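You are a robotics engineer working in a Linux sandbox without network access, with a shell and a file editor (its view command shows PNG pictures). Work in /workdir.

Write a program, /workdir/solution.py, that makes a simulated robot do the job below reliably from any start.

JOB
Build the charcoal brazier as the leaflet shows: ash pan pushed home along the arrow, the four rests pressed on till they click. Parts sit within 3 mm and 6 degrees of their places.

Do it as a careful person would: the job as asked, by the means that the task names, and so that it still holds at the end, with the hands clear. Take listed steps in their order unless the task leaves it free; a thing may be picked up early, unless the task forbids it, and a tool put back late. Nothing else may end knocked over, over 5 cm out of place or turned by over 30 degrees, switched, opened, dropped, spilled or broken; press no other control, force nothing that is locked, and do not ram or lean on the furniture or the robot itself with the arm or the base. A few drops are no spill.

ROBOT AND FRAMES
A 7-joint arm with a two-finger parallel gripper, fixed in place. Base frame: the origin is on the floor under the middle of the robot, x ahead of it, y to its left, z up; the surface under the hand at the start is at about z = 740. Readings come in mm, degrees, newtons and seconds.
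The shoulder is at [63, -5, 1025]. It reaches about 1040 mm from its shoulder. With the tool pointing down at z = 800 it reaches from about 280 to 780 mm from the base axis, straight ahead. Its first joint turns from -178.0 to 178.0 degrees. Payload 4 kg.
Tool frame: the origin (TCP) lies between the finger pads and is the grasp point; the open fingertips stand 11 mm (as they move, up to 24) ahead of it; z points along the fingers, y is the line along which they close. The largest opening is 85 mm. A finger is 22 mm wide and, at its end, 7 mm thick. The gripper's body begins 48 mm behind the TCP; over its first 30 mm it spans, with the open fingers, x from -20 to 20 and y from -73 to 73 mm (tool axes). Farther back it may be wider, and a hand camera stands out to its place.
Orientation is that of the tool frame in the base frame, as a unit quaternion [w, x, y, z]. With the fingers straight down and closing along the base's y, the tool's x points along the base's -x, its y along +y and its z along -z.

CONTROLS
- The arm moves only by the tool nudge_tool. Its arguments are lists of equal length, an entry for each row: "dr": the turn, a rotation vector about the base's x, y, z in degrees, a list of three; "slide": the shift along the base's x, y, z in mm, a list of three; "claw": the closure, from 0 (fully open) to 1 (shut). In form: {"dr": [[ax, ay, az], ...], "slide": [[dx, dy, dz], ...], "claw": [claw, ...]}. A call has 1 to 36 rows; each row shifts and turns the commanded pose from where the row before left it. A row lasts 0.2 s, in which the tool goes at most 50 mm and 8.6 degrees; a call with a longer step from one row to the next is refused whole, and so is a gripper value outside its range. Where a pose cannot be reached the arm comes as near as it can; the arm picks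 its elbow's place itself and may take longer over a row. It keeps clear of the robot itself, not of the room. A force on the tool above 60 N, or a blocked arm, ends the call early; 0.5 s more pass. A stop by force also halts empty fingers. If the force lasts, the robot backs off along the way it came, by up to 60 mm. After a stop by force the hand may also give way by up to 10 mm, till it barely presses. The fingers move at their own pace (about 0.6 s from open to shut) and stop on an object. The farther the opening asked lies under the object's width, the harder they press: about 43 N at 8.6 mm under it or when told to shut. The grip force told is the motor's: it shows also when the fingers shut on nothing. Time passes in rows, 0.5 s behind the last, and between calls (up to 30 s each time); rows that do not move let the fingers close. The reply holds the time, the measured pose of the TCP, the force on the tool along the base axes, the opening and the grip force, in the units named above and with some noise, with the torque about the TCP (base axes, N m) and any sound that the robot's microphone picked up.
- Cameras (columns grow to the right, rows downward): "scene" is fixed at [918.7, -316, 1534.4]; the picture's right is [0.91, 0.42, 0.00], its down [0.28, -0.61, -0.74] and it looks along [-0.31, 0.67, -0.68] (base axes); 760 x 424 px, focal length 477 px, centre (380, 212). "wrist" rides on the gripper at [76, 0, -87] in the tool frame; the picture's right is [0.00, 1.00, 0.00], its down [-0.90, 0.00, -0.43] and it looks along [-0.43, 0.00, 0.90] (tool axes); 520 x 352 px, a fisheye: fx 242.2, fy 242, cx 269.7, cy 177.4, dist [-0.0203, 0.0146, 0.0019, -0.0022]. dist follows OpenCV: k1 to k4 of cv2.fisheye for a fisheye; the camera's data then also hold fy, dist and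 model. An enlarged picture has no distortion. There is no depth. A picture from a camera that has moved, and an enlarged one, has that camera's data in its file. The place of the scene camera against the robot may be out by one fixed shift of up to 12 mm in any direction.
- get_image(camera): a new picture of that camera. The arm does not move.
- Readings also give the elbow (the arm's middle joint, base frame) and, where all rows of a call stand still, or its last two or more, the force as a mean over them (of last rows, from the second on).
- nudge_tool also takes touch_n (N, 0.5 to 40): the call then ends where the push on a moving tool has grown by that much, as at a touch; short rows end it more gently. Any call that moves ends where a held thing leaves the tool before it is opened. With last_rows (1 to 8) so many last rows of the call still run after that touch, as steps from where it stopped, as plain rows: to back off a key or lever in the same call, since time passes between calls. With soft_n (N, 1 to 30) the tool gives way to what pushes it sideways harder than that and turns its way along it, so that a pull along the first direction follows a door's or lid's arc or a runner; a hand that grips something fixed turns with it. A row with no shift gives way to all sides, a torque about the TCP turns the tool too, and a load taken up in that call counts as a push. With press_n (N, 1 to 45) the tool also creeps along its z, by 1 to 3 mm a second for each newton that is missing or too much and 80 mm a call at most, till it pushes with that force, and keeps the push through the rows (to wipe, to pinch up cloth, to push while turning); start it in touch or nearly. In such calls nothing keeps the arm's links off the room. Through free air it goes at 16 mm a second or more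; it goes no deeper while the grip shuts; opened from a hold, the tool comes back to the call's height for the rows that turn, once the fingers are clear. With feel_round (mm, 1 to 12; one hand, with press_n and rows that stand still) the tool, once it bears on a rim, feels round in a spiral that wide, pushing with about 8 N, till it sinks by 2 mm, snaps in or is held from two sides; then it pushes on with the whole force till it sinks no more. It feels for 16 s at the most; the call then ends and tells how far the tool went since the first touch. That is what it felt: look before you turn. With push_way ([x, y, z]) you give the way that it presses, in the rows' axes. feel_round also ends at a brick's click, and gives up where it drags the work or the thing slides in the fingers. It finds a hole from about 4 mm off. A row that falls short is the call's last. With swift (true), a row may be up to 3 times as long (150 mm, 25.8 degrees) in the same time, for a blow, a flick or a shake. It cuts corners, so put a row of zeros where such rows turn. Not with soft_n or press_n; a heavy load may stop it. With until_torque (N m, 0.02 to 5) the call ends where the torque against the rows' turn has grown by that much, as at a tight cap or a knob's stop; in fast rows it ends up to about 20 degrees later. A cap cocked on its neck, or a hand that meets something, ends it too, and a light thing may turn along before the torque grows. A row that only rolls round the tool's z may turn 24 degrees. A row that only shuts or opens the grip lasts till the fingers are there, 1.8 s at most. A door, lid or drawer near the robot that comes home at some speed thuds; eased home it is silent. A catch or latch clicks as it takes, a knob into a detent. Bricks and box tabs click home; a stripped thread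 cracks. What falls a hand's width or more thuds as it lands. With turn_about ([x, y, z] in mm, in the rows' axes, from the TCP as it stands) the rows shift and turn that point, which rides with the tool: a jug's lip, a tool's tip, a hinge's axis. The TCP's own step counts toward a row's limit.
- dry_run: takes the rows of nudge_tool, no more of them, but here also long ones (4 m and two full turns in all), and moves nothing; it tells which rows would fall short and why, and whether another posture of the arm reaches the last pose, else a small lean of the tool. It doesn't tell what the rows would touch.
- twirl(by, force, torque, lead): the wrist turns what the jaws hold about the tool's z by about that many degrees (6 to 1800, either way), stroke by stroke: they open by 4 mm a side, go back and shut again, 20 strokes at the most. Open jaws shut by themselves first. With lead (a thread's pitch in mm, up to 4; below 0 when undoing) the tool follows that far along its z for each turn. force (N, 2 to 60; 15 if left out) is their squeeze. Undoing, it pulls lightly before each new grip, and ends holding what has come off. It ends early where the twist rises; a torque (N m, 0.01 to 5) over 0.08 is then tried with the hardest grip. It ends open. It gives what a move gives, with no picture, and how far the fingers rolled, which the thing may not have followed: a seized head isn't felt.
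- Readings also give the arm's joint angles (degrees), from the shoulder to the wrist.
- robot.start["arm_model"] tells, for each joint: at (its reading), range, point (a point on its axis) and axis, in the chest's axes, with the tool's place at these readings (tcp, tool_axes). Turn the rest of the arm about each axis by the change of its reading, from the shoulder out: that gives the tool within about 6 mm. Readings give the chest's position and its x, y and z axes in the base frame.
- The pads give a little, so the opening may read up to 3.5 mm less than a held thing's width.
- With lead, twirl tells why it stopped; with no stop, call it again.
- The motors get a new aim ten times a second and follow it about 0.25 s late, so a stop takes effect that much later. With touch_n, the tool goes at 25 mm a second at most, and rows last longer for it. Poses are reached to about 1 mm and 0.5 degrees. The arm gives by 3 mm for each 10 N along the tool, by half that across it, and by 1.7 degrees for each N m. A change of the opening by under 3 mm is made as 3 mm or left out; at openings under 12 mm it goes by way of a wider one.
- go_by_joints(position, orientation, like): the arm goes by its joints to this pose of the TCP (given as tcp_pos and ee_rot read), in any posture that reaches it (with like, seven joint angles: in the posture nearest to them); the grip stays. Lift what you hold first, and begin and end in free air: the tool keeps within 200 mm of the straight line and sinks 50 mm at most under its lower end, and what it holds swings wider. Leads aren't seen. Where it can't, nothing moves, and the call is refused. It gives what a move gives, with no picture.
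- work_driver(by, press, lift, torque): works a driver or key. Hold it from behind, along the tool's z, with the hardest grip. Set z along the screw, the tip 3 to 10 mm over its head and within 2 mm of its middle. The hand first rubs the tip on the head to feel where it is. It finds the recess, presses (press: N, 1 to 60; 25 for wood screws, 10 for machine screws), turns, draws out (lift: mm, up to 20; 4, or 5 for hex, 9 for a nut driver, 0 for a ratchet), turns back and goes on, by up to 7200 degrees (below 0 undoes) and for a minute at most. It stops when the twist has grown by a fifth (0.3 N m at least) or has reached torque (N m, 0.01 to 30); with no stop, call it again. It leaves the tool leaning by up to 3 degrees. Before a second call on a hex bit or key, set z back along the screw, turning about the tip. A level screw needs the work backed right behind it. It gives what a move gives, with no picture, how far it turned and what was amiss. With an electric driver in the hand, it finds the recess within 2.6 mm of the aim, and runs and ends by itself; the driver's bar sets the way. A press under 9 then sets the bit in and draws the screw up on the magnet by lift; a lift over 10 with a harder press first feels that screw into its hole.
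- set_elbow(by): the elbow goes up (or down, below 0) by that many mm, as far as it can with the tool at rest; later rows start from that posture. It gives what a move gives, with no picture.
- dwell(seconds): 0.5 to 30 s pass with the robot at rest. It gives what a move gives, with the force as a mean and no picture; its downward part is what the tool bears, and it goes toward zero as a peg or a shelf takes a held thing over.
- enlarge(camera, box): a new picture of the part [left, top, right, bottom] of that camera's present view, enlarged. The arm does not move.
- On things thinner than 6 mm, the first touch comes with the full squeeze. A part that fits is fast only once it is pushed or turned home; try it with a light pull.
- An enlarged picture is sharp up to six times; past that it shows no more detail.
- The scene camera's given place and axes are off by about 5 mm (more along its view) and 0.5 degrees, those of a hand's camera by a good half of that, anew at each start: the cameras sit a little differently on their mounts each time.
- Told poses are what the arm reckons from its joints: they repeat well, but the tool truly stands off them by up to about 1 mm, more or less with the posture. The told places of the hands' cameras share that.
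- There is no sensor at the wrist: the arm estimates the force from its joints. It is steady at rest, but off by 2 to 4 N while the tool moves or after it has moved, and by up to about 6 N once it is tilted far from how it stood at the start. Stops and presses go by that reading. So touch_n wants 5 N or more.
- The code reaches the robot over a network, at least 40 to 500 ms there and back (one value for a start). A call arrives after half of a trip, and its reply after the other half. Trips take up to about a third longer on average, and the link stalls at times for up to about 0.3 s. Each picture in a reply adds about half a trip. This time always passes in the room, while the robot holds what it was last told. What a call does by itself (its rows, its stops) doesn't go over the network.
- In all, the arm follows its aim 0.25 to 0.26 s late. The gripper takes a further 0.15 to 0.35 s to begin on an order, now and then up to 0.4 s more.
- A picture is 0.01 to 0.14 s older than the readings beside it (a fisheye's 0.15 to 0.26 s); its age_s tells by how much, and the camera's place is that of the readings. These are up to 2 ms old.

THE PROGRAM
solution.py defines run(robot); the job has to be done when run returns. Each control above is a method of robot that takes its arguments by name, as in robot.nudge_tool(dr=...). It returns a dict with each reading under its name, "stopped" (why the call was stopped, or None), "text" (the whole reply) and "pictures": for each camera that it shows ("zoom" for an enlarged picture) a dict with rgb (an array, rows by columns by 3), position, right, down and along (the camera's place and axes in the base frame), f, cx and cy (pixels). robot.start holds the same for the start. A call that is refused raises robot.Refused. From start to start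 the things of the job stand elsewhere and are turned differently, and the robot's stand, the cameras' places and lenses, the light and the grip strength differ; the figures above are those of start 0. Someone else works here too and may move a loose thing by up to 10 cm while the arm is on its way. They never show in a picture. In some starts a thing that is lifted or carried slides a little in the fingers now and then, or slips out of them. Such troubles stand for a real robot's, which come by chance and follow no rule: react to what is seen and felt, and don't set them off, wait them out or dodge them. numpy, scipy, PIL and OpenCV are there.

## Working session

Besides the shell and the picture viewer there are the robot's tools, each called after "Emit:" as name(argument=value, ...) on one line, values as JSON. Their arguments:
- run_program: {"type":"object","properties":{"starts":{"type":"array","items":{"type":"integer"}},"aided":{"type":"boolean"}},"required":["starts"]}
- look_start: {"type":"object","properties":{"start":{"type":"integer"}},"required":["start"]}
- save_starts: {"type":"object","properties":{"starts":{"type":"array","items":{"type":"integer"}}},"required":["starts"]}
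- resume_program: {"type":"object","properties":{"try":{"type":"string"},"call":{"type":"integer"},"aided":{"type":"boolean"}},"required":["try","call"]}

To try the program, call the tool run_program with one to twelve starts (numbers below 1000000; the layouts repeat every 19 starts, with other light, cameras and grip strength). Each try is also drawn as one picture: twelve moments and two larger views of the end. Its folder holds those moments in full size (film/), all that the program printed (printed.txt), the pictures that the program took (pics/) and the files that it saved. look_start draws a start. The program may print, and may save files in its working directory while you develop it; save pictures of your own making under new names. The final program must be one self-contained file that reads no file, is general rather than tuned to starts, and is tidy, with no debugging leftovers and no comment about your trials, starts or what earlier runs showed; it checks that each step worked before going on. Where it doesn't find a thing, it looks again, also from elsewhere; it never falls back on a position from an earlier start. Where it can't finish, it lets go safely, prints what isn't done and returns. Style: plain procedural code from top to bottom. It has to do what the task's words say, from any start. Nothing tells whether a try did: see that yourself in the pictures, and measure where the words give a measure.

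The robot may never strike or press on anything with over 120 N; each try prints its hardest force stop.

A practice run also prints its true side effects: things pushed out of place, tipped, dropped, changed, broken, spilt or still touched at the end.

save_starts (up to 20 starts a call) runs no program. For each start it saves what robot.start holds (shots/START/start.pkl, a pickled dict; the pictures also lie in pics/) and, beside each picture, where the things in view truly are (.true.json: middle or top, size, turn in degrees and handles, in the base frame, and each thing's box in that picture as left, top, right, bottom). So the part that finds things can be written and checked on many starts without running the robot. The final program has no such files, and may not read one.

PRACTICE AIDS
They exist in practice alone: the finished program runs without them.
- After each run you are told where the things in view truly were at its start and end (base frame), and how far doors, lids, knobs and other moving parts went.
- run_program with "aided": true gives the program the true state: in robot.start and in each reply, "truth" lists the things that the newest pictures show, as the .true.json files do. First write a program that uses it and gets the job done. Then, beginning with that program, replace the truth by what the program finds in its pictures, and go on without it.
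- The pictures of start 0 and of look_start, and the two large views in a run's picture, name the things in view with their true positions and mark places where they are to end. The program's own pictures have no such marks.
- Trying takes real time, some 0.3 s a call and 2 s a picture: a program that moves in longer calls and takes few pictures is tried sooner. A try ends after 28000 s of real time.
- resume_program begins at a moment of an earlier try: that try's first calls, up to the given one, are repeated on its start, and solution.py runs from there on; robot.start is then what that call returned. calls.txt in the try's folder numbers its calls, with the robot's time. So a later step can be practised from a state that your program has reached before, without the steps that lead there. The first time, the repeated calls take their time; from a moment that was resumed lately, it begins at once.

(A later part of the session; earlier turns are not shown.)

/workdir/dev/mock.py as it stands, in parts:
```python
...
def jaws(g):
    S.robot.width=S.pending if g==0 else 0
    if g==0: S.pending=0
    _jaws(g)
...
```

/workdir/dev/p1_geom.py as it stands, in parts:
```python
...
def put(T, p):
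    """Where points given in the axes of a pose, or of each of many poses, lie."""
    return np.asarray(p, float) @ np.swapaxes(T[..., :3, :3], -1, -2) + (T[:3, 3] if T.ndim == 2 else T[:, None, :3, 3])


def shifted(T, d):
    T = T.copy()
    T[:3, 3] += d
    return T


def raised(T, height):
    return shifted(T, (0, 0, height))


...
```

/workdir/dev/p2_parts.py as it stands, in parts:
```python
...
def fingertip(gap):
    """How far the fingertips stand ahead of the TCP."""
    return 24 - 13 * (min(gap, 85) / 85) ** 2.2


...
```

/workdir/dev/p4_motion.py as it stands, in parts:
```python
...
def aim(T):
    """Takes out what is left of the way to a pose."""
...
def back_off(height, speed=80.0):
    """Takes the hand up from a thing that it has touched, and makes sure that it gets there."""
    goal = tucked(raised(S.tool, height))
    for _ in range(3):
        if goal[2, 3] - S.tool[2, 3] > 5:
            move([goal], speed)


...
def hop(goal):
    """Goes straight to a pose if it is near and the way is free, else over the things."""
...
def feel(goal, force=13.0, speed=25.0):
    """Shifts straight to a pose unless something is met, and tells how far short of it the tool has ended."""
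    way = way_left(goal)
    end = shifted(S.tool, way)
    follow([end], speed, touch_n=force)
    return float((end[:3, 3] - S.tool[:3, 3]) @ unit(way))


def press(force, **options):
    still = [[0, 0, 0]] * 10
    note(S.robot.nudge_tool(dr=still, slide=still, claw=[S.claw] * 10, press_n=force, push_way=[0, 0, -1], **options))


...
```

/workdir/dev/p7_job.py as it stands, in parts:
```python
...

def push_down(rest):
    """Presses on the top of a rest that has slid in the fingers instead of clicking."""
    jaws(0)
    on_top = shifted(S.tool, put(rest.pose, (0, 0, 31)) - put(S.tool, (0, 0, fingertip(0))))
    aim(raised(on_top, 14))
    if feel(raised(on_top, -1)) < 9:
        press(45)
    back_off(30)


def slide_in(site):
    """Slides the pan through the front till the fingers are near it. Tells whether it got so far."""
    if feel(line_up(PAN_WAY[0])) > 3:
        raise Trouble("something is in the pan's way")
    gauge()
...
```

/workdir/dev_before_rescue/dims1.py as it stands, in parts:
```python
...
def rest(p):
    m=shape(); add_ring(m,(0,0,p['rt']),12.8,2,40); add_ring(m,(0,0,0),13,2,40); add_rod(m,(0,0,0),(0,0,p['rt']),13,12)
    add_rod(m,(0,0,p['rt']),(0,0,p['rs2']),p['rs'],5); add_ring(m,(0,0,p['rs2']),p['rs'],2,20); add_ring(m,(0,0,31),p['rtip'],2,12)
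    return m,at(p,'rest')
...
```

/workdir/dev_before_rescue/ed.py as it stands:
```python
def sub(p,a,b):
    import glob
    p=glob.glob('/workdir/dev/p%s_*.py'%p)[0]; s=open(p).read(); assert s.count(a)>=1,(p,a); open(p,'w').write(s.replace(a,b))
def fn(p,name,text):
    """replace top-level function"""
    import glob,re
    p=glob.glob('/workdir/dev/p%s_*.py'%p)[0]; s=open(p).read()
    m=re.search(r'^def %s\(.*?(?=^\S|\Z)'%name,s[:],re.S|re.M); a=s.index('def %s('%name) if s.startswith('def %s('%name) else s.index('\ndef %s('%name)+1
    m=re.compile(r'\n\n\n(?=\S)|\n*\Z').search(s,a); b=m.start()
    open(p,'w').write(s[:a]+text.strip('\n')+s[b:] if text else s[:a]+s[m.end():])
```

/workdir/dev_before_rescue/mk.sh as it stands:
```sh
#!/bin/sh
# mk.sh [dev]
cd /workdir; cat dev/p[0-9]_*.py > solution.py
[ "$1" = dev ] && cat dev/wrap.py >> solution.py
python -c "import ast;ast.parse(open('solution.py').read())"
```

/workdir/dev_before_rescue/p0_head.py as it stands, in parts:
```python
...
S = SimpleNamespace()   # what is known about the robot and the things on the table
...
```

```bash
cd /workdir; cat dev/p7*.py | sed -n '420,520p'; ls dev; tail -60 solution.py; cat dev/wrap.py
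```

```text
def recover():
    """Puts back what is held, and takes the open hand up."""
    if S.held and S.held.kind in FACES:
        put_in_rack(min(stands(S.held), key=lambda T: strain([T @ inv(S.grip)]) + 9 * (T @ inv(S.grip))[2, 2]))
    elif S.held:
        goal = S.held.pose if S.held.state == "loose" else free_place()
        if S.held.kind == "griddle" and not measure_grip():
            swing_down(goal)
        set_down(goal)
    elif S.last_grip and S.gap < S.last_grip.opening - 4:
        jaws(S.last_grip.opening)
    rise()


def steps_left():
    """The numbers of the leaflet's steps that are not done."""
    return [k for k, (_, site) in enumerate(STEPS) if not any(apart(t.site, site)[0] < 1 for t in built())]


def build():
    """Works through the leaflet. A step is repeated till it is done, with a recovery after each trouble."""
    patience, troubled = [36] * len(STEPS), False
    while steps_left():
        step = steps_left()[0]
        if patience[step] <= 0:
            raise Trouble(f"the {STEPS[step][0]} can't be put in its place")
        patience[step] -= 1
        try:
            if troubled:
                recover()
            troubled = False
            install(*STEPS[step])
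        except (Trouble, S.robot.Refused) as trouble:
            print("Trying again:", trouble)
            troubled = True
            patience[step] -= 2
            if S.last_grip:
                S.last_grip.cost += 0.5     # another grip may do better


def run(robot):
    S.robot, S.claw, S.last_grip, S.clicked = robot, 1.0, None, False
    S.things, S.frame, S.rack, S.held = [], None, None, None
    note(robot.start)
    S.lens = robot.start["pictures"]["wrist"]
    S.home, S.mount = S.tool, mount_of(S.lens, S.tool)
    try:
        take_stock()
        build()
        print("The brazier is built.")
    except (Trouble, robot.Refused) as trouble:
        print(f"Stopped: {trouble}. Not done:", ", ".join(STEPS[k][0] for k in steps_left()))
    try:
        recover()
    except (Trouble, robot.Refused) as trouble:
        print("The hand could not be taken clear:", trouble)
P.pkl
bak1
bak2
bak3
coll.py
dims1.py
dims2.py
dims3.py
drops.py
ed.py
exp1.py
exp10.py
exp11.py
exp12.py
exp13.py
exp1b.py
exp2b.py
exp3b.py
exp4.py
exp5.py
exp6.py
exp7.py
exp8.py
exp9.py
explib.py
fitdims.py
gauges.pkl
grip.pkl
grip.py
hovers.pkl
lay.py
leaf.py
lg.sh
lib.py
loc
lx.sh
lying.pkl
mk.sh
mkx.sh
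mock.py
mock2.py
mock3.py
mock4.py
mont.py
old_geom.py
old_motion.py
old_tipup_job.txt
old_tipup_plan.txt
p0_head.py
p1_geom.py
p2_parts.py
p3_vision.py
p4_motion.py
p5_look.py
p6_plan.py
p7_job.py
panels.pkl
resume.py
sab.py
shots0.pkl
shots8.pkl
stock_0.pkl
stock_1.pkl
stock_10.pkl
stock_11.pkl
stock_12.pkl
stock_13.pkl
stock_14.pkl
stock_15.pkl
stock_2.pkl
stock_3.pkl
stock_4.pkl
stock_5.pkl
stock_7.pkl
stock_9.pkl
stocks.pkl
strip.py
sum.sh
t_cal.py
t_cmp.py
t_dbg.py
t_edge.py
t_edge2.py
t_flat.py
t_flat2.py
t_gauge.py
t_grate.py
t_grid.py
t_hover.py
t_j6.py
t_loc.py
t_look.py
t_moves.py
t_off.py
t_pan.py
t_pan2.py
t_pan3.py
t_panel.py
t_panel2.py
t_panel3.py
t_red.py
t_rest2.py
t_rest3.py
t_rest4.py
t_rest5.py
t_rest6.py
t_rests.py
t_scoop.py
t_scoop2.py
t_scoop3.py
t_search.py
t_sits.py
t_stock.py
t_table.py
t_top.py
t_work.py
tri.py
trims.pkl
v_loc.py
wrap.py


def straighten():
    """Brings the arm back into line when its elbow has swung aside or its wrist has flipped over."""
    az, joints = bearing(wrist_of(S.tool)), S.reply["joint angles"]
    if abs(joints[0] - az) > 35 or joints[5] < 0:
        twist = np.clip(polar(S.tool)[3], -140, 140)
        T = tool_at(SHOULDER + 440 * heading(az) + (0, 0, 40), az + twist)
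        travel(T)
        x, y, z, w = Rotation.from_matrix(T[:3, :3]).as_quat()
        note(S.robot.go_by_joints(position=T[:3, 3].tolist(), orientation=[w, x, y, z],
                                  like=[az, 12, 0, 88, 0, 80, twist]))


def feel(goal, force=13.0, speed=25.0):
    """Shifts straight to a pose unless something is met, and tells how far short of it the tool has ended."""
    way = way_left(goal)
    end = shifted(S.tool, way)
    follow([end], speed, touch_n=force)
    return float((end[:3, 3] - S.tool[:3, 3]) @ unit(way))


def press(force, **options):
    still = [[0, 0, 0]] * 10
    note(S.robot.nudge_tool(dr=still, slide=still, claw=[S.claw] * 10, press_n=force, push_way=[0, 0, -1], **options))


def jaws(gap):
    S.claw = float(np.clip(1 - gap / 85, 0, 1))
    note(S.robot.nudge_tool(dr=[[0, 0, 0]], slide=[[0, 0, 0]], claw=[S.claw]))


G = np.array([[0.50216, 0.86471, 0.01044, -0.39059], [0.86477, -0.50216, -0.0025, 0.10532], [0.00308, 0.01028, -0.99994, 25.1619], [0.0, 0.0, 0.0, 1.0]])

class Ear:
    def __init__(s, r): s.r = r; s.log = []
    def nudge_tool(s, **k):
        r = s.r.nudge_tool(**k)
        if r.get("heard"): s.log.append(r["heard"])
        return r
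    def dwell(s, **k): return s.r.dwell(**k)
def heard():
    h, S.robot.log = S.robot.log, []; return h
def run(robot):
    S.robot = Ear(robot); S.claw = 1.0; S.held = None; S.clicked = False; S.things = []; note(robot.start)
    R = S.tool @ G; rest = flat(R[0, 3], R[1, 3], 852); hold = S.tool
    jaws(44); back_off(55)
    for dx, dy, lean, mode in [(0,0,0,"t30"),(0,0,0,"p45"),(0,0,12,"t30"),(0,0,12,"p45"),(0,0,-12,"t36"),(0,0,24,"t36"),(3,0,0,"t36"),(0,3,12,"t36"),(-3,0,12,"t36"),(0,0,0,"t20")]:
        jaws(0)
        ori = hold @ pose(turn=(0, lean, 0))
        on_top = shifted(ori, put(rest, (dx, dy, 31)) - put(ori, (0, 0, 24)))
        move([raised(on_top, 14)], 60); aim(raised(on_top, 14))
        s = feel(raised(on_top, -1)); z0 = S.tool[:3, 3].copy(); f0 = S.reply["contact_force"][2]
        if mode[0] == "t": follow([raised(S.tool, -40)], 25, touch_n=float(mode[1:]))
        else: press(45)
        print(dx, dy, lean, mode, "short %.1f" % s, f0, "moved", (S.tool[:3, 3] - z0).round(1), S.reply["contact_force"], (S.reply["stopped"] or "")[:48], heard(), end=" | ")
        z = S.tool[2, 3]; follow([raised(S.tool, 45)], 250); print("lift %.0f" % (S.tool[2, 3] - z), heard(), end=" | "); back_off(15)
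        jaws(44); follow([raised(hold, 25)], 60); aim(raised(hold, 25)); feel(raised(hold, -1)); jaws(0)
        follow([raised(S.tool, 16)], 25); print("pull", S.reply["contact_force"][2], S.gap, heard(), end=" ")
        feel(hold, 8); jaws(44); back_off(55); print(heard())


# ================================================================ DEV WRAPPER
import pickle, time, traceback
np.set_printoptions(precision=1, suppress=True, linewidth=200)
LOG = open("log.txt", "w")
SHOTS = []
TRUTH = {"t": []}
def P(*a):
    print("%5.0f" % S.reply.get("time_s", -1), *a, file=LOG, flush=True)
def true_pose(t):
    """nearest truth entry -> error of bbox centre in base axes, yaw error, tilt"""
    return None
def terr(kind, T):
    b = put(T, SHAPES[kind].skin); c = put(T, (0, 0, 0)) ; mid = put(T, (SHAPES[kind].low + SHAPES[kind].high) / 2)
    ts = [a for a in TRUTH["t"] if a["name"].split()[-1] == kind.split()[-1]]
    if not ts: return "-"
    a = min(ts, key=lambda a: np.linalg.norm(np.subtract(a["centre"], mid)))
    return "err %s yaw %.1f truetilt %s esttilt %.1f" % (mid - a["centre"], wrap(yaw_of(T) - a["yaw"], PERIOD[kind] or 1e-3), a.get("tilt"), tilt_of(T))
class Spy:
    def __init__(s, r): s.r = r; s.Refused = r.Refused; s.start = r.start; s.n = 0; s.pressed = -9
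    def __getattr__(s, name):
        def call(**k):
            s.n += 1
            r = getattr(s.r, name)(**k)
            if name == "enlarge":
                TRUTH["t"] = r.get("truth") or []
                z = dict(r["pictures"]["zoom"], tool=S.tool, gap=S.gap, mount=S.mount, truth=TRUTH["t"], grip=getattr(S, "grip", None), held=S.held and S.held.kind,
                         things=[(t.kind, t.state, t.pose, t.site) for t in S.things], call=s.n)
                z["rgb"] = cv2.imencode(".png", z["rgb"])[1]
                SHOTS.append(z)
            elif name == "go_by_joints":
                P("    #%d" % s.n, "go_by_joints", S.reply["joint angles"], "->", r["joint angles"], r["stopped"])
            elif name == "nudge_tool":
                if (r["joint angles"][5] < 0) != (S.reply["joint angles"][5] < 0): P("    #%d" % s.n, "FLIP", S.reply["joint angles"], r["joint angles"])
                if "out of reach" in r["text"]: P("    #%d" % s.n, "REACH", r["joint angles"], r["text"].split("out of reach")[1][:130].replace("\n", " "))
                if "press_n" in k: s.pressed = s.n
                if r["stopped"] or r.get("heard") or "touch_n" in k or "press_n" in k or VERBOSE or s.n - s.pressed < 4:
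                    P("    #%d" % s.n, "rows", len(k["dr"]), "press" * ("press_n" in k), "dz %.1f" % sum(d[2] for d in k["slide"]), "tcp", np.array(r["tcp_pos"]), "F", np.array(r["contact_force"]), "gap", r["finger_gap"], "touch", k.get("touch_n"), (r["stopped"] or "")[:60], r.get("heard") or "")
            return r
        return call
VERBOSE = False
def _trace(name, after=None, before=None):
    f = globals()[name]
    def g(*a, **k):
        if before: P(name, before(*a, **k))
        try:
            r = f(*a, **k)
        except Trouble as e:
            if not getattr(e, "seen", 0): P("!!", name, "#%d" % S.robot.n, e); e.seen = 1
            raise
        if after: P("  " + name, after(r, *a, **k))
        return r
    globals()[name] = g
_fit = fit
def fit(m, T, views, spread, axes=None, blinds=(), trim=None):
    r = _fit(m, T, views, spread, axes, blinds, trim); S.shares = (getattr(S, "shares", []) + [round(r[1], 2)])[-25:]; S.lastfit = r[0]; return r
def sh(): 
    s, S.shares = getattr(S, "shares", []), []
    return "pic%d share %s" % (len(SHOTS) - 1, s[-3:] if len(s) < 25 else max(s))
def six(D): return np.r_[D[:3, 3], turn_of(D)]
_trace("take_stock", lambda r: "\n" + "\n".join("        %s %s %s" % (t.kind, polar(t.pose)[:2], terr(t.kind, t.pose)) for t in S.things) + " mount %s" % six(inv(mount_of(S.lens, S.home)) @ S.mount))
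_trace("install", before=lambda k, s: "======== %s #%d" % (k, S.robot.n))
_trace("confirm", lambda r, t, *v, **k: "%s %s %s %s" % (t.kind, r, sh(), terr(t.kind, t.pose)))
_trace("spot", lambda r, t, v, a: "%s %s %s %s" % (t.kind, r, sh(), terr(t.kind, t.pose)))
_trace("grasp", lambda r, t, g: "%s %s gap %.1f lean %d j1-az %.0f j2.. %s F %.0f" % (t.kind, r, S.gap, g.lean, S.reply["joint angles"][0] - bearing(wrist_of(S.tool)), np.round(S.reply["joint angles"][1:]).astype(int), S.reply["gripper_force"]))
_trace("shift", before=lambda t, p: "#%d %s %s %s blockers %s" % (S.robot.n, t.kind, p.act.__name__, "%.0fmm %.0fdeg" % apart(t.pose, p.way[0]) if hasattr(p, "way") else getattr(p, "shift", ""), [b.kind for b in p.blockers]))
_trace("make_room", before=lambda p, f: "#%d %s" % (S.robot.n, [b.kind for b in p.blockers]))
_trace("find_fallen", lambda r, t: "%s %s %s" % (t.kind, t.state, terr(t.kind, t.pose)), lambda t: "#%d pic%d" % (S.robot.n, len(SHOTS)))
_trace("settle", lambda r, t, T: "%s %s %s at %s %s" % (t.kind, t.state, sh(), put(t.pose, SHAPES[t.kind].middle), terr(t.kind, t.pose)))
_gauge = gauge
def true_grip():
    """true pose of the held thing's middle in the tool's axes against the pose as taken"""
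    k = S.held.kind; m = SHAPES[k]; mid = (m.low + m.high) / 2; T = S.tool @ S.first
    ts = [a for a in TRUTH["t"] if a["name"].split()[-1] == k.split()[-1]]
    if not ts: return ""
    a = min(ts, key=lambda a: np.linalg.norm(np.subtract(a["centre"], put(T, mid))))
    return "TRUEoff %s" % ((a["centre"] - put(T, mid)) @ S.tool[:3, :3])
def gauge(view=None):
    try: _gauge(view)
    finally: S.held and P("  gauge", sh(), "moved", six(S.grip @ inv(S.first)), terr(S.held.kind, S.tool @ S.grip), true_grip())
_grasp = grasp
def grasp(t, g):
    S.first = inv(g.pose); return _grasp(t, g)
_close_on = close_on
def close_on(t, g):
    S.first = inv(g.pose)
    try: _close_on(t, g)
    finally: t.kind in FACES and t.state == "astray" and P("  close_on gap", S.gap, "tool tilt %.0f" % (180 - tilt_of(S.tool)), "at", g.pose[:3, 3])
_trace("find_pin", lambda r, site: "%s off %s" % (sh(), (r @ S.grip - S.frame.pose @ site)[:2, 3]))
_trace("feel", lambda r, *a, **k: "short %.1f" % r)
_trace("sits", lambda r, part, site: "%s %s off %s | %s" % (r, sh(), six(inv(S.frame.pose @ site) @ S.lastfit), terr(part.kind, S.lastfit)))
for _n in ("seek", "recover", "push_home", "line_up", "set_down", "put_in_rack"): _trace(_n, before=lambda *a: "#%d" % S.robot.n)
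for _n in ("move", "calibrate", "plan_elsewhere", "plan_frame", "plan_rerack"): _trace(_n)
_run = run
def run(robot):
    S.reply = robot.start
    try:
        _run(Spy(robot))
    except Exception:
        traceback.print_exc(); traceback.print_exc(file=LOG)
    finally:
        P("END"); pickle.dump(SHOTS, open("shots.pkl", "wb"))
```

```bash
cd /workdir; grep -h -n -i -E "pop|snap" runs/069*/log.txt | cut -c1-260 | head -60
```

```text
178:  533     #317 rows 10 press dz 0.0 tcp [536.6 455.9 877. ] F [-8.7 -7.8 33.2] gap 25.2 touch None  snap
201:  593     #356 rows 10 press dz 0.0 tcp [476.  591.5 877.2] F [-4.1 -9.3 32.8] gap 24.8 touch None  snap
218:  634     #383 rows 10 press dz 0.0 tcp [340.8 533.5 875.2] F [ -3.7 -10.1  32.3] gap 25.5 touch None  snap
235:  674     #410 rows 10 press dz 0.0 tcp [401.7 397.3 875.5] F [-5.7 -7.7 33.2] gap 24.8 touch None  snap
244:  761     #407 rows 10 press dz 0.0 tcp [386.8 506.6 875.6] F [-5.7 -9.7 33.3] gap 24.8 touch None  snap
260:  809     #434 rows 10 press dz 0.0 tcp [444.  368.1 875.5] F [ -8.  -10.6  34.3] gap 25.1 touch None  snap
261:  812     #435 rows 1  dz 0.0 tcp [444.5 367.9 876.6] F [-0.3 -1.6 -2. ] gap 44.3 touch None  pop
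276:  856     #461 rows 10 press dz 0.0 tcp [582.  422.1 876.8] F [-10.7 -10.1  33.4] gap 25.1 touch None  snap
181:  512     #313 rows 10 press dz 0.0 tcp [650.  436.1 878.5] F [-10.5  -7.9  32.8] gap 25.2 touch None  snap
204:  568     #347 rows 10 press dz 0.0 tcp [504.4 416.6 907.6] F [-10.4  -9.6  44.7] gap 0.0 touch None  snap
238:  666     #411 rows 10 press dz 0.0 tcp [526.7 266.  876. ] F [-13.2  -2.7  32. ] gap 24.8 touch None  snap
260:  721     #445 rows 10 press dz 0.0 tcp [673.5 286.8 907.5] F [-18.2  -6.2  45.3] gap 0.0 touch None  snap
153:  394     #276 rows 10 press dz 0.0 tcp [722.3 -72.6 877.2] F [-14.8  -0.6  32.5] gap 25.6 touch None  snap
170:  433     #303 rows 10 press dz 0.0 tcp [749.3  73.6 877.4] F [-15.9  -1.8  33. ] gap 25.6 touch None  snap
186:  470     #330 rows 10 press dz 0.0 tcp [604.7 102.1 875.9] F [-13.4  -0.5  33.6] gap 25.2 touch None  snap
202:  508     #357 rows 10 press dz 0.0 tcp [577.  -45.3 875.5] F [-12.9  -0.1  32.1] gap 25.6 touch None  snap
176:  489     #303 rows 10 press dz 0.0 tcp [631.9 435.9 877.1] F [-9.5 -8.  33.1] gap 25.2 touch None  snap
194:  532     #330 rows 10 press dz 0.0 tcp [492.  487.2 874.5] F [-8.  -9.2 34. ] gap 25.9 touch None  snap
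195:  534     #331 rows 1  dz 0.0 tcp [491.9 487.1 875.3] F [-1.2  0.3 -1.8] gap 44.1 touch None  pop
212:  573     #357 rows 10 press dz 0.0 tcp [442.4 345.1 875.5] F [-5.8 -7.6 34.2] gap 24.8 touch None  snap
228:  616     #384 rows 10 press dz 0.0 tcp [579.2 290.4 877.3] F [-7.9 -5.6 33.1] gap 25.9 touch None  snap
161:  423     #283 rows 10 press dz 0.0 tcp [369.9 152.1 875.9] F [-7.8 -2.3 33.2] gap 25.5 touch None  snap
179:  459     #310 rows 10 press dz 0.0 tcp [474.1  43.7 876. ] F [-7.2  2.4 33.7] gap 25.3 touch None  snap
197:  496     #337 rows 10 press dz 0.0 tcp [582.  146.8 876.2] F [-7.3 -0.9 32.7] gap 26.0 touch None  snap
213:  534     #364 rows 10 press dz 0.0 tcp [478.4 255.5 875.7] F [-7.8 -5.9 32.8] gap 25.5 touch None  snap
166:  416     #288 rows 10 press dz 0.0 tcp [619.  311.9 878.5] F [-13.2  -5.9  32.9] gap 25.7 touch None  snap
182:  454     #315 rows 10 press dz 0.0 tcp [504.  408.6 877.7] F [-9.9 -6.5 31.5] gap 25.2 touch None  snap
200:  490     #342 rows 10 press dz 0.0 tcp [408.2 294.1 875.6] F [-7.5 -4.8 33.5] gap 25.7 touch None  snap
218:  526     #370 rows 10 press dz 0.0 tcp [522.  197.9 879.2] F [-13.1  -1.9  33.1] gap 25.7 touch None  snap
162:  522     #281 rows 10 press dz 0.0 tcp [ 697.8 -122.   876.2] F [-11.6   2.4  32.8] gap 25.5 touch None  snap
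179:  572     #308 rows 10 press dz 0.0 tcp [669.3  24.9 876.1] F [-10.4  -1.7  33.1] gap 26.0 touch None  snap
196:  620     #335 rows 10 press dz 0.0 tcp [521.5  -4.7 876. ] F [-8.6  1.5 33. ] gap 26.0 touch None  snap
212:  668     #362 rows 10 press dz 0.0 tcp [ 550.4 -151.8  875.7] F [-8.   4.3 33.1] gap 25.5 touch None  snap
```

```bash
cd /workdir; ls -d runs/069*; sed -n '205,282p' runs/069_start153/log.txt | cut -c1-220
```

```text
runs/069_start148
runs/069_start153
runs/069_start156
runs/069_start157
runs/069_start158
runs/069_start159
runs/069_start160
runs/069_start161
  662   confirm frame True pic73 share [0.75] -
  662   sits True pic73 share [1.0] off [-0.3  0.5 -0.1  0.1 -0.1  0.1] | -
  662 install ======== rest #348
  668   confirm rest True pic74 share [0.59] -
  676   spot rest True pic75 share [0.9, 0.89] -
  677     #358 rows 9  dz -40.0 tcp [ 41.7 630.1 768.9] F [-0.6 -3.7 -1.8] gap 44.0 touch 13.0  
  680   feel short 0.6
  682   grasp rest True gap 25.9 lean 12 j1-az -2 j2.. [ 54  -4  77  16  41 -46] F 26
  685   gauge pic76 share [0.91, 0.92] moved [-0.2 -0.3  0.1  0.2 -0.2 -0. ] - 
  693   confirm frame True pic77 share [0.72] -
  697   gauge pic78 share [0.9, 0.91] moved [ 0.  -0.2 -0.2  0.1 -0.4  0. ] - 
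  697   find_pin pic78 share 0.92 off [-1.5  0.4]
  700     #371 rows 6  dz -29.0 tcp [523.9 559.4 882.1] F [-0.4  0.3  2.3] gap 25.9 touch 13.0  
  702   feel short 2.0
  702     #372 rows 10 press dz 0.0 tcp [524.5 560.8 877.4] F [ -7.7 -12.1  33.5] gap 25.9 touch None  
  705     #373 rows 1  dz 0.0 tcp [524.4 560.7 877.6] F [ 0.5 -2.1 -0.3] gap 44.3 touch None  
  708     #374 rows 6  dz 55.0 tcp [523.4 559.3 902.2] F [-0.4 -1.  -3. ] gap 44.3 touch None  
  710     #375 rows 2  dz 30.4 tcp [524.8 560.9 932.6] F [-2.  -2.5 -1.5] gap 44.3 touch None  
  715     #378 rows 4  dz -15.0 tcp [523.6 557.3 907.8] F [-0.5 -1.8  1.5] gap 0.0 touch 13.0  
  717   feel short 2.1
  717     #379 rows 10 press dz 0.0 tcp [525.4 559.9 908.4] F [-2.2 -3.3  0.6] gap 0.0 touch None stopped in row 10: the arm was blocked; the commanded pose i 
  720     #380 rows 2  dz 30.0 tcp [525.1 560.3 935.6] F [-0.9 -2.6 -2.3] gap 0.0 touch None  
  722     #381 rows 5  dz 35.5 tcp [463.7 466.3 971.2] F [-0.3 -0.9 -2.2] gap 0.0 touch None  
  725   confirm frame True pic79 share [0.72] -
  725   sits True pic79 share [0.87] off [-0.9  0.8  0.8 -0.5 -0.2 -0. ] | -
  725 install ======== rest #383
  729   confirm frame True pic80 share [0.74] -
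  729   confirm rest True pic80 share [0.62] -
  729   confirm rest True pic80 share [0.67] -
  737   spot rest True pic81 share [0.21, 0.26, 0.24] -
  740     #393 rows 8  dz -40.0 tcp [333.3 571.5 766.2] F [-0.4 -0.4 -1. ] gap 43.5 touch 13.0  
  742   feel short -0.8
  744   grasp rest True gap 25.1 lean 0 j1-az -5 j2.. [ 60 -10  61  10  60  -9] F 26
  747   gauge pic82 share [0.89, 0.89] moved [ 0.4 -0.3 -0.1  0.1 -0.3 -0.1] - 
  753   confirm frame True pic83 share [0.68] -
  756   gauge pic84 share [0.88, 0.87] moved [ 0.4 -0.3 -0.1  0.1 -0.4 -0.1] - 
  756   find_pin pic84 share 0.82 off [-1.3  0.1]
  759     #406 rows 7  dz -30.0 tcp [386.5 505.6 880.1] F [ 0.2 -1.7  2.2] gap 25.1 touch 13.0  
  761   feel short 1.3
  761     #407 rows 10 press dz 0.0 tcp [386.8 506.6 875.6] F [-5.7 -9.7 33.3] gap 24.8 touch None  snap
  764     #408 rows 1  dz 0.0 tcp [386.8 506.6 875.6] F [ 0.  -1.   0.2] gap 44.3 touch None  
  767     #409 rows 6  dz 55.0 tcp [386.3 506.  909.3] F [-0.5 -1.6 -2.3] gap 44.3 touch None  
  769     #410 rows 2  dz 21.3 tcp [386.6 506.  930.2] F [-1.2 -1.2 -1.6] gap 44.3 touch None  
  770 install ======== rest #410
  775   confirm rest True pic85 share [0.85] -
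  783   spot rest True pic86 share [0.9, 0.91] -
  784     #420 rows 8  dz -39.0 tcp [557.9  77.8 766.6] F [ 0.4 -2.6  0.1] gap 44.3 touch 13.0  
  787   feel short -0.4
  789   grasp rest True gap 25.7 lean 0 j1-az -1 j2.. [46 -1 94  1 40 20] F 26
  792   gauge pic87 share [0.83, 0.83] moved [-0.5 -0.3 -0.1 -0.  -0.1  0.1] - 
  799   confirm frame True pic88 share [0.55] -
  804   gauge pic89 share [0.86, 0.85] moved [-0.3 -0.3 -0.3  0.1 -0.3  0.1] - 
  804   find_pin pic89 share 0.82 off [-1.8  0.7]
  806     #433 rows 7  dz -31.0 tcp [443.3 367.7 880.2] F [ 0.2 -2.4  3.2] gap 25.7 touch 13.0  
  809   feel short 2.3
  809     #434 rows 10 press dz 0.0 tcp [444.  368.1 875.5] F [ -8.  -10.6  34.3] gap 25.1 touch None  snap
  812     #435 rows 1  dz 0.0 tcp [444.5 367.9 876.6] F [-0.3 -1.6 -2. ] gap 44.3 touch None  pop
  814     #436 rows 6  dz 55.0 tcp [442.3 367.3 910.1] F [ 0.2 -0.8 -1.9] gap 44.3 touch None  
  816     #437 rows 2  dz 21.5 tcp [444.3 368.1 931.4] F [-0.5 -2.3 -2.3] gap 44.3 touch None  
  817 install ======== rest #437
  822   confirm rest True pic90 share [0.67] -
  830   spot rest True pic91 share [0.89, 0.89] -
  832     #447 rows 9  dz -41.0 tcp [200.2 731.6 766.9] F [ 1.2 -0.7 -1.3] gap 44.3 touch 13.0  
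  834   feel short -1.7
  837   grasp rest True gap 25.1 lean 12 j1-az -4 j2.. [ 69 -14  43  12  57   7] F 26
  840   gauge pic92 share [0.84, 0.85] moved [ 1.  -0.4 -0.6 -0.4 -0.1 -0.1] - 
  848   confirm frame True pic93 share [0.76] -
  851   gauge pic94 share [0.9, 0.9] moved [-0.9 -0.3 -0.1  0.   3.3 -0.2] - 
  851   find_pin pic94 share 0.91 off [-1.1  0.4]
  854     #460 rows 6  dz -30.0 tcp [581.7 420.8 882.1] F [ 0.1 -0.8  1. ] gap 25.1 touch 13.0  
  856   feel short 2.0
  856     #461 rows 10 press dz 0.0 tcp [582.  422.1 876.8] F [-10.7 -10.1  33.4] gap 25.1 touch None  snap
  858     #462 rows 1  dz 0.0 tcp [581.9 422.  876.6] F [-0.4 -2.2 -0.8] gap 44.3 touch None  
  861     #463 rows 6  dz 55.0 tcp [581.6 420.6 905.3] F [-0.8 -0.8 -1.7] gap 44.3 touch None  
  863     #464 rows 2  dz 26.3 tcp [582.1 422.4 931.1] F [-0.4 -2.8 -1.5] gap 44.3 touch None  
  865 install ======== griddle #464
  868   confirm frame True pic95 share [0.57] -
  868   sits True pic95 share [0.93] off [ 0.3  0.9  0.2 -0.5  0.   0.1] | -
```

```bash
cd /workdir; cat runs/070*/printed.txt | cut -c1-250 | head -30; cat runs/071*/printed.txt | cut -c1-250| head -30
```

```text
start 531.8 [491.7, 486.1, 879.1] [-0.4, -1.2, 1.9] 25.9 33.3 None None
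press 534.5 [492.2, 487.1, 874.9] [-7.9, -8.4, 34.0] 25.9 32.7 None None
01, 0.814, 0.581, 0.009]
contact_force: [-7.9, -8.4, 34.0]
mean force: [-6.2, -6.53, 25.2]
ft_torque: [-0.28, -0.2, 0.31]
finger_gap: 25.9
gripper_force: 32.7
joint angles: [55.2, 55.2, 18.4, 51.1, -15.5, 74.7, 30.4]
elbow: [262.0, 282.0, 1263.0]
joints allow a turn about the tool's z of: [220.0, -160.0]
chest position: [-0.7, -0.7, 1024.9]
chest axes: [[1.0, 0.0, 0.0008], [0.0, 1.0, 0.0008], [-0.0008, -0.0008, 1.0]]
dwell 535.7 [492.3, 487.2, 874.9] [-8.0, -8.3, 33.9] 25.9 32.8 None None
open 537.7 [492.1, 487.0, 875.1] [-0.2, -0.4, -1.7] 44.1 0.0 None None
[]
dwell 538.9 [492.1, 487.1, 875.4] [-0.1, -0.4, -1.6] 44.1 0.0 None None
up5 539.7 [499.6, 485.0, 868.3] [5.9, -1.7, 15.5] 47.6 6.5 None None
up5 541.1 [497.2, 485.9, 865.5] [-2.5, -2.0, 3.2] 45.8 0.3 None stopped in row 1: the held thing left the tool; the commanded pose is now the measured one
up5 542.0 [497.4, 486.3, 869.5] [-1.6, -1.1, 0.9] 45.1 0.1 None None
up5 542.8 [497.3, 485.6, 873.7] [0.6, -0.8, -1.2] 44.1 0.1 None None
up5 543.7 [497.0, 485.6, 878.7] [-1.1, -1.1, -0.5] 44.1 0.0 None None
up5 545.3 [497.1, 485.3, 883.7] [-0.7, 0.3, -1.4] 44.1 0.2 None None
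up5 546.2 [497.1, 485.6, 888.3] [0.5, -1.4, -1.4] 44.1 0.0 None None
up5 547.1 [496.9, 485.2, 893.0] [-0.9, -1.0, -0.5] 44.1 0.0 None None
0 0 0 t30 short 1.7 1.7 moved [ 0.6  0.6 -1.1] [1.0, -0.7, -0.4] stopped in row 6: the force on the tool changed  ['snap'] | lift 42 [] | pull -16.7 25.9 [] []
0 0 0 p45 short 0.9 0.9 moved [ 0.   0.  -0.4] [-12.0, -15.1, 45.3]  [] | lift 10 [] | pull -16.4 25.9 [] []
0 0 12 t30 short 1.1 1.0 moved [-0.8 -0.7 -0.2] [-2.4, -1.8, 2.3] stopped in row 6: the force on the tool changed  [] | lift 43 [] | pull -17.3 25.9 [] []
0 0 12 p45 short 1.3 2.3 moved [ 0.   0.1 -0.5] [-13.5, -13.5, 44.8]  [] | lift 10 [] | pull -17.2 25.9 [] []
0 0 -12 t36 short 0.4 -0.9 moved [0.  0.1 0. ] [-0.2, -1.6, 1.4] stopped in row 7: the force on the tool changed  [] | lift 31 [] | pull -16.7 25.9 [] []
0 0 24 t36 short 1.0 0.5 moved [-0.3 -0.2 -0.4] [-2.7, -3.2, 3.1] stopped in row 7: the force on the tool changed  [] | lift 44 [] | pull -19.7 25.9 [] []
3 0 0 t36 short 0.6 -0.2 moved [-0.2  0.6 -0.2] [-1.5, -3.5, 2.8] stopped in row 7: the force on the tool changed  [] | lift 44 [] | pull -18.5 25.5 [] []
0 3 12 t36 short 1.1 3.5 moved [-0.2 -0.1  0.1] [-3.5, 0.0, 2.3] stopped in row 8: the force on the tool changed  [] | lift 43 [] | pull -16.9 25.5 [] []
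-3 0 12 t36 short 1.0 1.8 moved [-0.7 -1.6 -0.2] [-3.6, -3.6, 2.9] stopped in row 7: the force on the tool changed  [] | lift 44 [] | pull -17.9 25.2 [] []
0 0 0 t20 short 0.8 2.1 moved [-0.2 -0.1  0. ] [-1.8, -2.6, 3.6] stopped in row 5: the force on the tool changed  [] | lift 44 [] | pull -18.2 25.2 [] []
```

```bash
cd /workdir; grep -h -E "^ *[0-9]+ +#[0-9]+ rows" runs/0[3-6]*/log.txt | grep -o -E "(snap|pop|thud|click|crack|[a-z]+)$" | sort | uniq -c | sort -rn | head; grep -n -B2 -A1 -E "pop" runs/0[2-6]*/log.txt | cut -c1-230 | head -60; grep -l pop runs/*/calls.txt | head
```

```text
    316 snap
     24 thud
      6 pop
runs/023_start50/log.txt-251-  645   feel short 1.4
runs/023_start50/log.txt-252-  645     #424 rows 10 tcp [377.7 356.5 876.9] F [-5.8 -6.5 33.4] gap 25.5 touch None  snap
runs/023_start50/log.txt:253:  648     #425 rows 1 tcp [377.6 356.6 877.8] F [-1.3  1.   0.1] gap 43.9 touch None  pop
runs/023_start50/log.txt-254-  652 install ======== rest #426
--
runs/045_start77/log.txt-189-  609   feel short 1.8
runs/045_start77/log.txt-190-  609     #324 rows 10 tcp [509.9 594.5 877.3] F [-7.1 -6.  32.7] gap 25.9 touch None  snap
runs/045_start77/log.txt:191:  612     #325 rows 1 tcp [510.1 594.4 877.9] F [-0.1  1.4  1.7] gap 44.0 touch None  pop
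runs/045_start77/log.txt-192-  618 install ======== rest #326
--
runs/045_start80/log.txt-218-  613   feel short 1.6
runs/045_start80/log.txt-219-  613     #392 rows 10 tcp [676.9 286.  876.9] F [-8.7 -5.3 33.9] gap 25.2 touch None  snap
runs/045_start80/log.txt:220:  616     #393 rows 1 tcp [677.1 285.9 877.9] F [ 2.2 -1.  -0.3] gap 44.4 touch None  pop
runs/045_start80/log.txt-221-  620 install ======== griddle #394
--
runs/045_start81/log.txt-196-  586   feel short 2.4
runs/045_start81/log.txt-197-  586     #356 rows 10 tcp [737.2 -14.7 876.8] F [-12.6   1.3  33.7] gap 25.5 touch None  snap
runs/045_start81/log.txt:198:  589     #357 rows 1 tcp [737.2 -14.9 877.2] F [-1.   0.6 -0.2] gap 44.1 touch None  pop
runs/045_start81/log.txt-199-  594 install ======== rest #358
--
runs/052_start91/log.txt-208-  544   feel short 2.6
runs/052_start91/log.txt-209-  544     #350 rows 10 tcp [475.  592.5 877.3] F [ -4.9 -12.4  32.6] gap 25.6 touch None  snap
runs/052_start91/log.txt:210:  547     #351 rows 1 tcp [474.7 592.8 877.7] F [ 2.6 -1.2 -0.3] gap 44.1 touch None  pop
runs/052_start91/log.txt-211-  552 install ======== rest #352
--
runs/069_start153/log.txt-259-  809   feel short 2.3
runs/069_start153/log.txt-260-  809     #434 rows 10 press dz 0.0 tcp [444.  368.1 875.5] F [ -8.  -10.6  34.3] gap 25.1 touch None  snap
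runs/069_start153/log.txt:261:  812     #435 rows 1  dz 0.0 tcp [444.5 367.9 876.6] F [-0.3 -1.6 -2. ] gap 44.3 touch None  pop
runs/069_start153/log.txt-262-  814     #436 rows 6  dz 55.0 tcp [442.3 367.3 910.1] F [ 0.2 -0.8 -1.9] gap 44.3 touch None  
--
runs/069_start158/log.txt-193-  532   feel short 1.7
runs/069_start158/log.txt-194-  532     #330 rows 10 press dz 0.0 tcp [492.  487.2 874.5] F [-8.  -9.2 34. ] gap 25.9 touch None  snap
runs/069_start158/log.txt:195:  534     #331 rows 1  dz 0.0 tcp [491.9 487.1 875.3] F [-1.2  0.3 -1.8] gap 44.1 touch None  pop
runs/069_start158/log.txt-196-  537     #332 rows 6  dz 55.0 tcp [491.8 486.4 903.4] F [ 0.1  0.3 -2.2] gap 44.1 touch None  
```

```bash
cd /workdir; mkdir -p dev/bak4; cp dev/p?_*.py dev/bak4/; cat dev/ed.py; grep -n "press(" dev/p?_*.py; grep -n "clicked" dev/p?_*.py; grep -n -i "press_n\|touch_n\|snap" dev/mock.py | head -20
```

```text
def sub(p,a,b):
    import glob
    p=glob.glob('/workdir/dev/p%s_*.py'%p)[0]; s=open(p).read(); assert s.count(a)>=1,(p,a); open(p,'w').write(s.replace(a,b))
def fn(p,name,text):
    """replace top-level function"""
    import glob,re
    p=glob.glob('/workdir/dev/p%s_*.py'%p)[0]; s=open(p).read()
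    m=re.search(r'^def %s\(.*?(?=^\S|\Z)'%name,s[:],re.S|re.M); a=s.index('def %s('%name) if s.startswith('def %s('%name) else s.index('\ndef %s('%name)+1
    m=re.compile(r'\n\n\n(?=\S)|\n*\Z').search(s,a); b=m.start()
    open(p,'w').write(s[:a]+text.strip('\n')+s[b:] if text else s[:a]+s[m.end():])
dev/p4_motion.py:223:def press(force, **options):
dev/p7_job.py:138:    press(12)
dev/p7_job.py:257:        press(30, feel_round=4)
dev/p7_job.py:259:        press(34)
dev/p7_job.py:269:        press(45)
dev/p4_motion.py:93:    S.clicked = S.clicked or "snap" in str(reply.get("heard"))
dev/p7_job.py:30:    S.held, S.width, S.clicked, thing.lost = thing, S.gap, False, None
dev/p7_job.py:258:    if way_left(goal)[2] > -7 and not S.clicked:
dev/p7_job.py:399:    S.clicked = False
dev/p7_job.py:413:    if kind == "rest" and not S.clicked:
dev/p7_job.py:415:    if (kind == "rest" and S.clicked) or sits(part, site):
dev/p7_job.py:461:    S.robot, S.claw, S.last_grip, S.clicked = robot, 1.0, None, False
13:    def nudge_tool(s,dr,slide,claw,touch_n=None,**k):
30:                    if not ((touch_n or np.hypot(*d[:2])<3) and (t.state in('built','fixed') or t is S.frame)): s.w('held-'+t.kind)
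33:        return {'tcp_pos':s.T[:3,3].copy(),'ee_rot':[q[3],*q[:3]],'finger_gap':s.gap,'joint angles':[bearing(wrist_of(s.T))]+[1]*5+[s.j7],'stopped':None,'heard':'snap','contact_force':[0,0,0]}
```

```bash
cd /workdir; export OMP_NUM_THREADS=1; python - <<'EOF'
exec(open('/workdir/dev/ed.py').read())
sub(4,'''    S.clicked = S.clicked or "snap" in str(reply.get("heard"))
''','''    heard = str(reply.get("heard"))
    S.clicked = (S.clicked or "snap" in heard) and "pop" not in heard     # a pop is a click coming undone
''')
sub(7,'''        press(34)
''','''        feel(raised(S.tool, -40), 30)
''')
fn(7,'push_down','''
def push_down(rest):
    """Presses on the top of a rest that is on its pin but has not clicked, harder each time."""
    jaws(0)
    on_top = shifted(S.tool, put(rest.pose, (0, 0, 31)) - put(S.tool, (0, 0, fingertip(0))))
    hop(raised(on_top, 20))
    for force in (30, 35, 40):
        aim(raised(on_top, 14))
        if feel(raised(on_top, -1)) < 9:
            feel(raised(S.tool, -45), force)
        if S.clicked:
            break
    back_off(30)
''')
EOF
sed -i 's/if "press_n" in k: s.pressed = s.n/if "press_n" in k or k.get("touch_n", 0) >= 30: s.pressed = s.n/' dev/wrap.py
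dev/mk.sh dev; timeout 200 python dev/mock.py "[0,3]" 2>&1 | tail -8
```

```text
The brazier is built.
L 0 robot 461s calls 239 pics 92 cpu 27s grid/36 [slide frame 25 30°] fram wall/24 wall/24 wall fron pan/8 bowl/24 grat/12 rest/12 rest/24 rest/12 rest grid/36 {('wall', 'hand-griddle'): 4, ('bowl', 'hand-bowl'): 1, ('griddle', 'hand-griddle'): 4}
The brazier is built.
L 3 robot 453s calls 239 pics 91 cpu 5s [slide frame 50 45°] fram/24 wall/12 wall wall/12 fron pan/8 [slide bowl 25 0°] bowl/12 bowl/24 grat rest/12 rest rest rest/12 grid {('bowl', 'hand-bowl'): 1, ('griddle', 'hand-griddle'): 4}
```

Emit:
run_program(starts=[162,163,164,165,166,167])

```text
start 162: the program ran to its end; ended at 689 s after 438 calls; force stops 0; side effects: none; picture: runs/072_start162/film.png
truly, at the start (base frame, mm): brazier frame middle [404.0, 259.0, 803.0], turned -144.0 degrees; brazier front middle [200.0, 384.0, 793.0], turned -45.0 degrees; brazier wall middle [228.0, 412.0, 793.0], turned -45.0 degrees; brazier wall middle [259.0, 443.0, 793.0], turned -45.0 degrees; brazier wall middle [287.0, 472.0, 793.0], turned -45.0 degrees; ash pan middle [631.0, 339.0, 757.0], turned -97.0 degrees; fire bowl middle [477.0, 549.0, 775.0], turned -156.0 degrees; fire grate middle [553.0, 42.0, 756.0], turned -43.0 degrees; round griddle middle [788.0, 105.0, 760.0], turned 4.0 degrees; griddle rest middle [192.0, 575.0, 755.0], turned 50.0 degrees; griddle rest middle [322.0, 704.0, 755.0], turned -150.0 degrees; griddle rest middle [87.0, 497.0, 755.0], turned -174.0 degrees; griddle rest middle [601.0, 166.0, 755.0], turned -167.0 degrees
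truly, at the end (base frame, mm): brazier frame middle [491.0, 213.0, 803.0], turned -146.0 degrees; brazier front middle [450.0, 275.0, 803.0], turned -146.0 degrees; brazier wall middle [430.0, 170.0, 803.0], turned -56.0 degrees; ash pan middle [477.0, 235.0, 775.0], turned -146.0 degrees; fire bowl middle [492.0, 213.0, 836.0], turned -146.0 degrees; round griddle middle [493.0, 212.0, 894.0], turned 34.0 degrees; griddle rest middle [471.0, 109.0, 868.0], turned 24.0 degrees; griddle rest middle [387.0, 233.0, 868.0], turned -145.0 degrees; griddle rest middle [595.0, 192.0, 868.0], turned -172.0 degrees; griddle rest middle [512.0, 317.0, 868.0], turned -164.0 degrees
The brazier is built.

start 163: the program ran to its end; ended at 731 s after 429 calls; force stops 0; side effects: none; picture: runs/072_start163/film.png
truly, at the start (base frame, mm): brazier frame middle [600.0, 202.0, 803.0], turned 133.0 degrees; brazier front middle [342.0, 243.0, 793.0], turned -45.0 degrees; brazier wall middle [370.0, 271.0, 793.0], turned -45.0 degrees; brazier wall middle [401.0, 302.0, 793.0], turned -45.0 degrees; brazier wall middle [429.0, 330.0, 793.0], turned -45.0 degrees; ash pan middle [655.0, -10.0, 757.0], turned -41.0 degrees; fire bowl middle [555.0, 480.0, 775.0], turned -139.0 degrees; fire grate middle [815.0, 155.0, 756.0], turned -54.0 degrees; round griddle middle [939.0, -65.0, 760.0], turned 92.0 degrees; griddle rest middle [299.0, 380.0, 755.0], turned 149.0 degrees; griddle rest middle [234.0, 326.0, 755.0], turned 144.0 degrees; griddle rest middle [445.0, 168.0, 755.0], turned 73.0 degrees; griddle rest middle [758.0, -187.0, 755.0], turned 39.0 degrees
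truly, at the end (base frame, mm): brazier frame middle [615.0, 129.0, 803.0], turned 178.0 degrees; brazier wall middle [611.0, 54.0, 803.0], turned -2.0 degrees; brazier wall middle [690.0, 125.0, 803.0], turned -92.0 degrees; fire bowl middle [616.0, 129.0, 836.0], turned 178.0 degrees; round griddle middle [615.0, 130.0, 894.0], turned 178.0 degrees; griddle rest middle [537.0, 57.0, 868.0], turned 147.0 degrees; griddle rest middle [687.0, 51.0, 868.0], turned 142.0 degrees; griddle rest middle [692.0, 201.0, 868.0], turned 69.0 degrees; griddle rest middle [542.0, 207.0, 868.0], turned 37.0 degrees
The brazier is built.

start 164: the program ran to its end; ended at 804 s after 505 calls; force stops 0; side effects: none; picture: runs/072_start164/film.png
truly, at the start (base frame, mm): brazier frame middle [431.0, 574.0, 803.0], turned 108.0 degrees; brazier front middle [94.0, 490.0, 793.0], turned -45.0 degrees; brazier wall middle [122.0, 518.0, 793.0], turned -45.0 degrees; brazier wall middle [153.0, 549.0, 793.0], turned -45.0 degrees; brazier wall middle [181.0, 578.0, 793.0], turned -45.0 degrees; ash pan middle [354.0, 271.0, 757.0], turned 138.0 degrees; fire bowl middle [359.0, 862.0, 775.0], turned 52.0 degrees; fire grate middle [538.0, 373.0, 756.0], turned -163.0 degrees; round griddle middle [737.0, 169.0, 760.0], turned -54.0 degrees; griddle rest middle [155.0, 675.0, 755.0], turned -79.0 degrees; griddle rest middle [246.0, 386.0, 755.0], turned -151.0 degrees; griddle rest middle [66.0, 702.0, 755.0], turned 31.0 degrees; griddle rest middle [546.0, 235.0, 755.0], turned -51.0 degrees
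truly, at the end (base frame, mm): brazier frame middle [434.0, 450.0, 803.0], turned 63.0 degrees; brazier front middle [501.0, 416.0, 803.0], turned -117.0 degrees; brazier wall middle [400.0, 383.0, 803.0], turned -27.0 degrees; ash pan middle [457.0, 437.0, 775.0], turned 63.0 degrees; fire bowl middle [434.0, 448.0, 836.0], turned 63.0 degrees; round griddle middle [434.0, 450.0, 894.0], turned 62.0 degrees; griddle rest middle [466.0, 349.0, 868.0], turned -78.0 degrees; griddle rest middle [402.0, 551.0, 868.0], turned -145.0 degrees; griddle rest middle [535.0, 482.0, 868.0], turned 36.0 degrees; griddle rest middle [333.0, 418.0, 868.0], turned -40.0 degrees; charcoal brazier leaflet middle [848.0, 449.0, 873.0], turned -36.0 degrees
The brazier is built.

start 165: the program ran to its end; ended at 651 s after 407 calls; force stops 0; side effects: none; picture: runs/072_start165/film.png
truly, at the start (base frame, mm): brazier frame middle [530.0, 91.0, 803.0], turned -70.0 degrees; brazier front middle [263.0, 280.0, 793.0], turned -90.0 degrees; brazier wall middle [303.0, 280.0, 793.0], turned -90.0 degrees; brazier wall middle [347.0, 280.0, 793.0], turned -90.0 degrees; brazier wall middle [387.0, 280.0, 793.0], turned -90.0 degrees; ash pan middle [304.0, 63.0, 757.0], turned -41.0 degrees; fire bowl middle [623.0, 385.0, 775.0], turned -40.0 degrees; fire grate middle [310.0, -108.0, 756.0], turned 113.0 degrees; round griddle middle [490.0, -334.0, 760.0], turned 18.0 degrees; griddle rest middle [260.0, 430.0, 755.0], turned -31.0 degrees; griddle rest middle [414.0, 496.0, 755.0], turned 19.0 degrees; griddle rest middle [465.0, 528.0, 755.0], turned 65.0 degrees; griddle rest middle [471.0, -111.0, 755.0], turned 174.0 degrees
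truly, at the end (base frame, mm): brazier frame middle [530.0, 91.0, 803.0], turned -70.0 degrees; brazier front middle [460.0, 65.0, 803.0], turned -70.0 degrees; brazier wall middle [556.0, 21.0, 803.0], turned -160.0 degrees; ash pan middle [505.0, 83.0, 775.0], turned -70.0 degrees; fire bowl middle [529.0, 92.0, 836.0], turned -70.0 degrees; round griddle middle [530.0, 91.0, 894.0], turned 110.0 degrees; griddle rest middle [486.0, -5.0, 868.0], turned -43.0 degrees; griddle rest middle [434.0, 135.0, 868.0], turned 4.0 degrees; griddle rest middle [574.0, 188.0, 868.0], turned 53.0 degrees; griddle rest middle [627.0, 47.0, 868.0], turned 155.0 degrees; charcoal brazier leaflet middle [789.0, -148.0, 873.0], turned -86.0 degrees
The brazier is built.

start 166: the program ran to its end; ended at 627 s after 422 calls; force stops 0; side effects: none; picture: runs/072_start166/film.png
truly, at the start (base frame, mm): brazier frame middle [341.0, 335.0, 803.0], turned -133.0 degrees; brazier front middle [165.0, 419.0, 793.0], turned -45.0 degrees; brazier wall middle [193.0, 448.0, 793.0], turned -45.0 degrees; brazier wall middle [224.0, 479.0, 793.0], turned -45.0 degrees; brazier wall middle [252.0, 507.0, 793.0], turned -45.0 degrees; ash pan middle [453.0, 165.0, 757.0], turned 51.0 degrees; fire bowl middle [568.0, 605.0, 775.0], turned 113.0 degrees; fire grate middle [576.0, 331.0, 756.0], turned -157.0 degrees; round griddle middle [699.0, 124.0, 760.0], turned 44.0 degrees; griddle rest middle [153.0, 597.0, 755.0], turned -54.0 degrees; griddle rest middle [376.0, 661.0, 755.0], turned -57.0 degrees; griddle rest middle [135.0, 777.0, 755.0], turned 47.0 degrees; griddle rest middle [574.0, -17.0, 755.0], turned -94.0 degrees
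truly, at the end (base frame, mm): brazier frame middle [455.0, 368.0, 803.0], turned -162.0 degrees; brazier wall middle [477.0, 296.0, 803.0], turned -162.0 degrees; ash pan middle [447.0, 393.0, 775.0], turned -162.0 degrees; fire bowl middle [454.0, 368.0, 836.0], turned -162.0 degrees; round griddle middle [455.0, 369.0, 894.0], turned -162.0 degrees; griddle rest middle [406.0, 274.0, 868.0], turned -65.0 degrees; griddle rest middle [504.0, 462.0, 868.0], turned -69.0 degrees; griddle rest middle [361.0, 417.0, 868.0], turned 32.0 degrees; griddle rest middle [549.0, 319.0, 868.0], turned -106.0 degrees; charcoal brazier leaflet middle [876.0, 359.0, 873.0], turned -40.0 degrees
The brazier is built.

start 167: the program ran to its end; ended at 819 s after 426 calls; force stops 0; side effects: none; picture: runs/072_start167/film.png
truly, at the start (base frame, mm): brazier frame middle [436.0, 544.0, 803.0], turned -35.0 degrees; brazier front middle [129.0, 526.0, 793.0], turned -45.0 degrees; brazier wall middle [158.0, 554.0, 793.0], turned -45.0 degrees; brazier wall middle [188.0, 585.0, 793.0], turned -45.0 degrees; brazier wall middle [217.0, 613.0, 793.0], turned -45.0 degrees; ash pan middle [292.0, 362.0, 757.0], turned -159.0 degrees; fire bowl middle [349.0, 770.0, 775.0], turned 129.0 degrees; fire grate middle [594.0, 130.0, 756.0], turned -12.0 degrees; round griddle middle [621.0, 377.0, 760.0], turned -47.0 degrees; griddle rest middle [48.0, 617.0, 755.0], turned -169.0 degrees; griddle rest middle [267.0, 518.0, 755.0], turned 93.0 degrees; griddle rest middle [130.0, 750.0, 755.0], turned -50.0 degrees; griddle rest middle [423.0, 283.0, 755.0], turned -161.0 degrees
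truly, at the end (base frame, mm): brazier frame middle [440.0, 496.0, 803.0], turned -66.0 degrees; brazier wall middle [471.0, 427.0, 803.0], turned -156.0 degrees; ash pan middle [416.0, 484.0, 775.0], turned -66.0 degrees; fire bowl middle [440.0, 497.0, 836.0], turned 114.0 degrees; round griddle middle [439.0, 495.0, 894.0], turned -67.0 degrees; griddle rest middle [478.0, 595.0, 868.0], turned 160.0 degrees; griddle rest middle [341.0, 534.0, 868.0], turned 94.0 degrees; griddle rest middle [402.0, 397.0, 868.0], turned -61.0 degrees; griddle rest middle [539.0, 458.0, 868.0], turned -173.0 degrees
The brazier is built.
```

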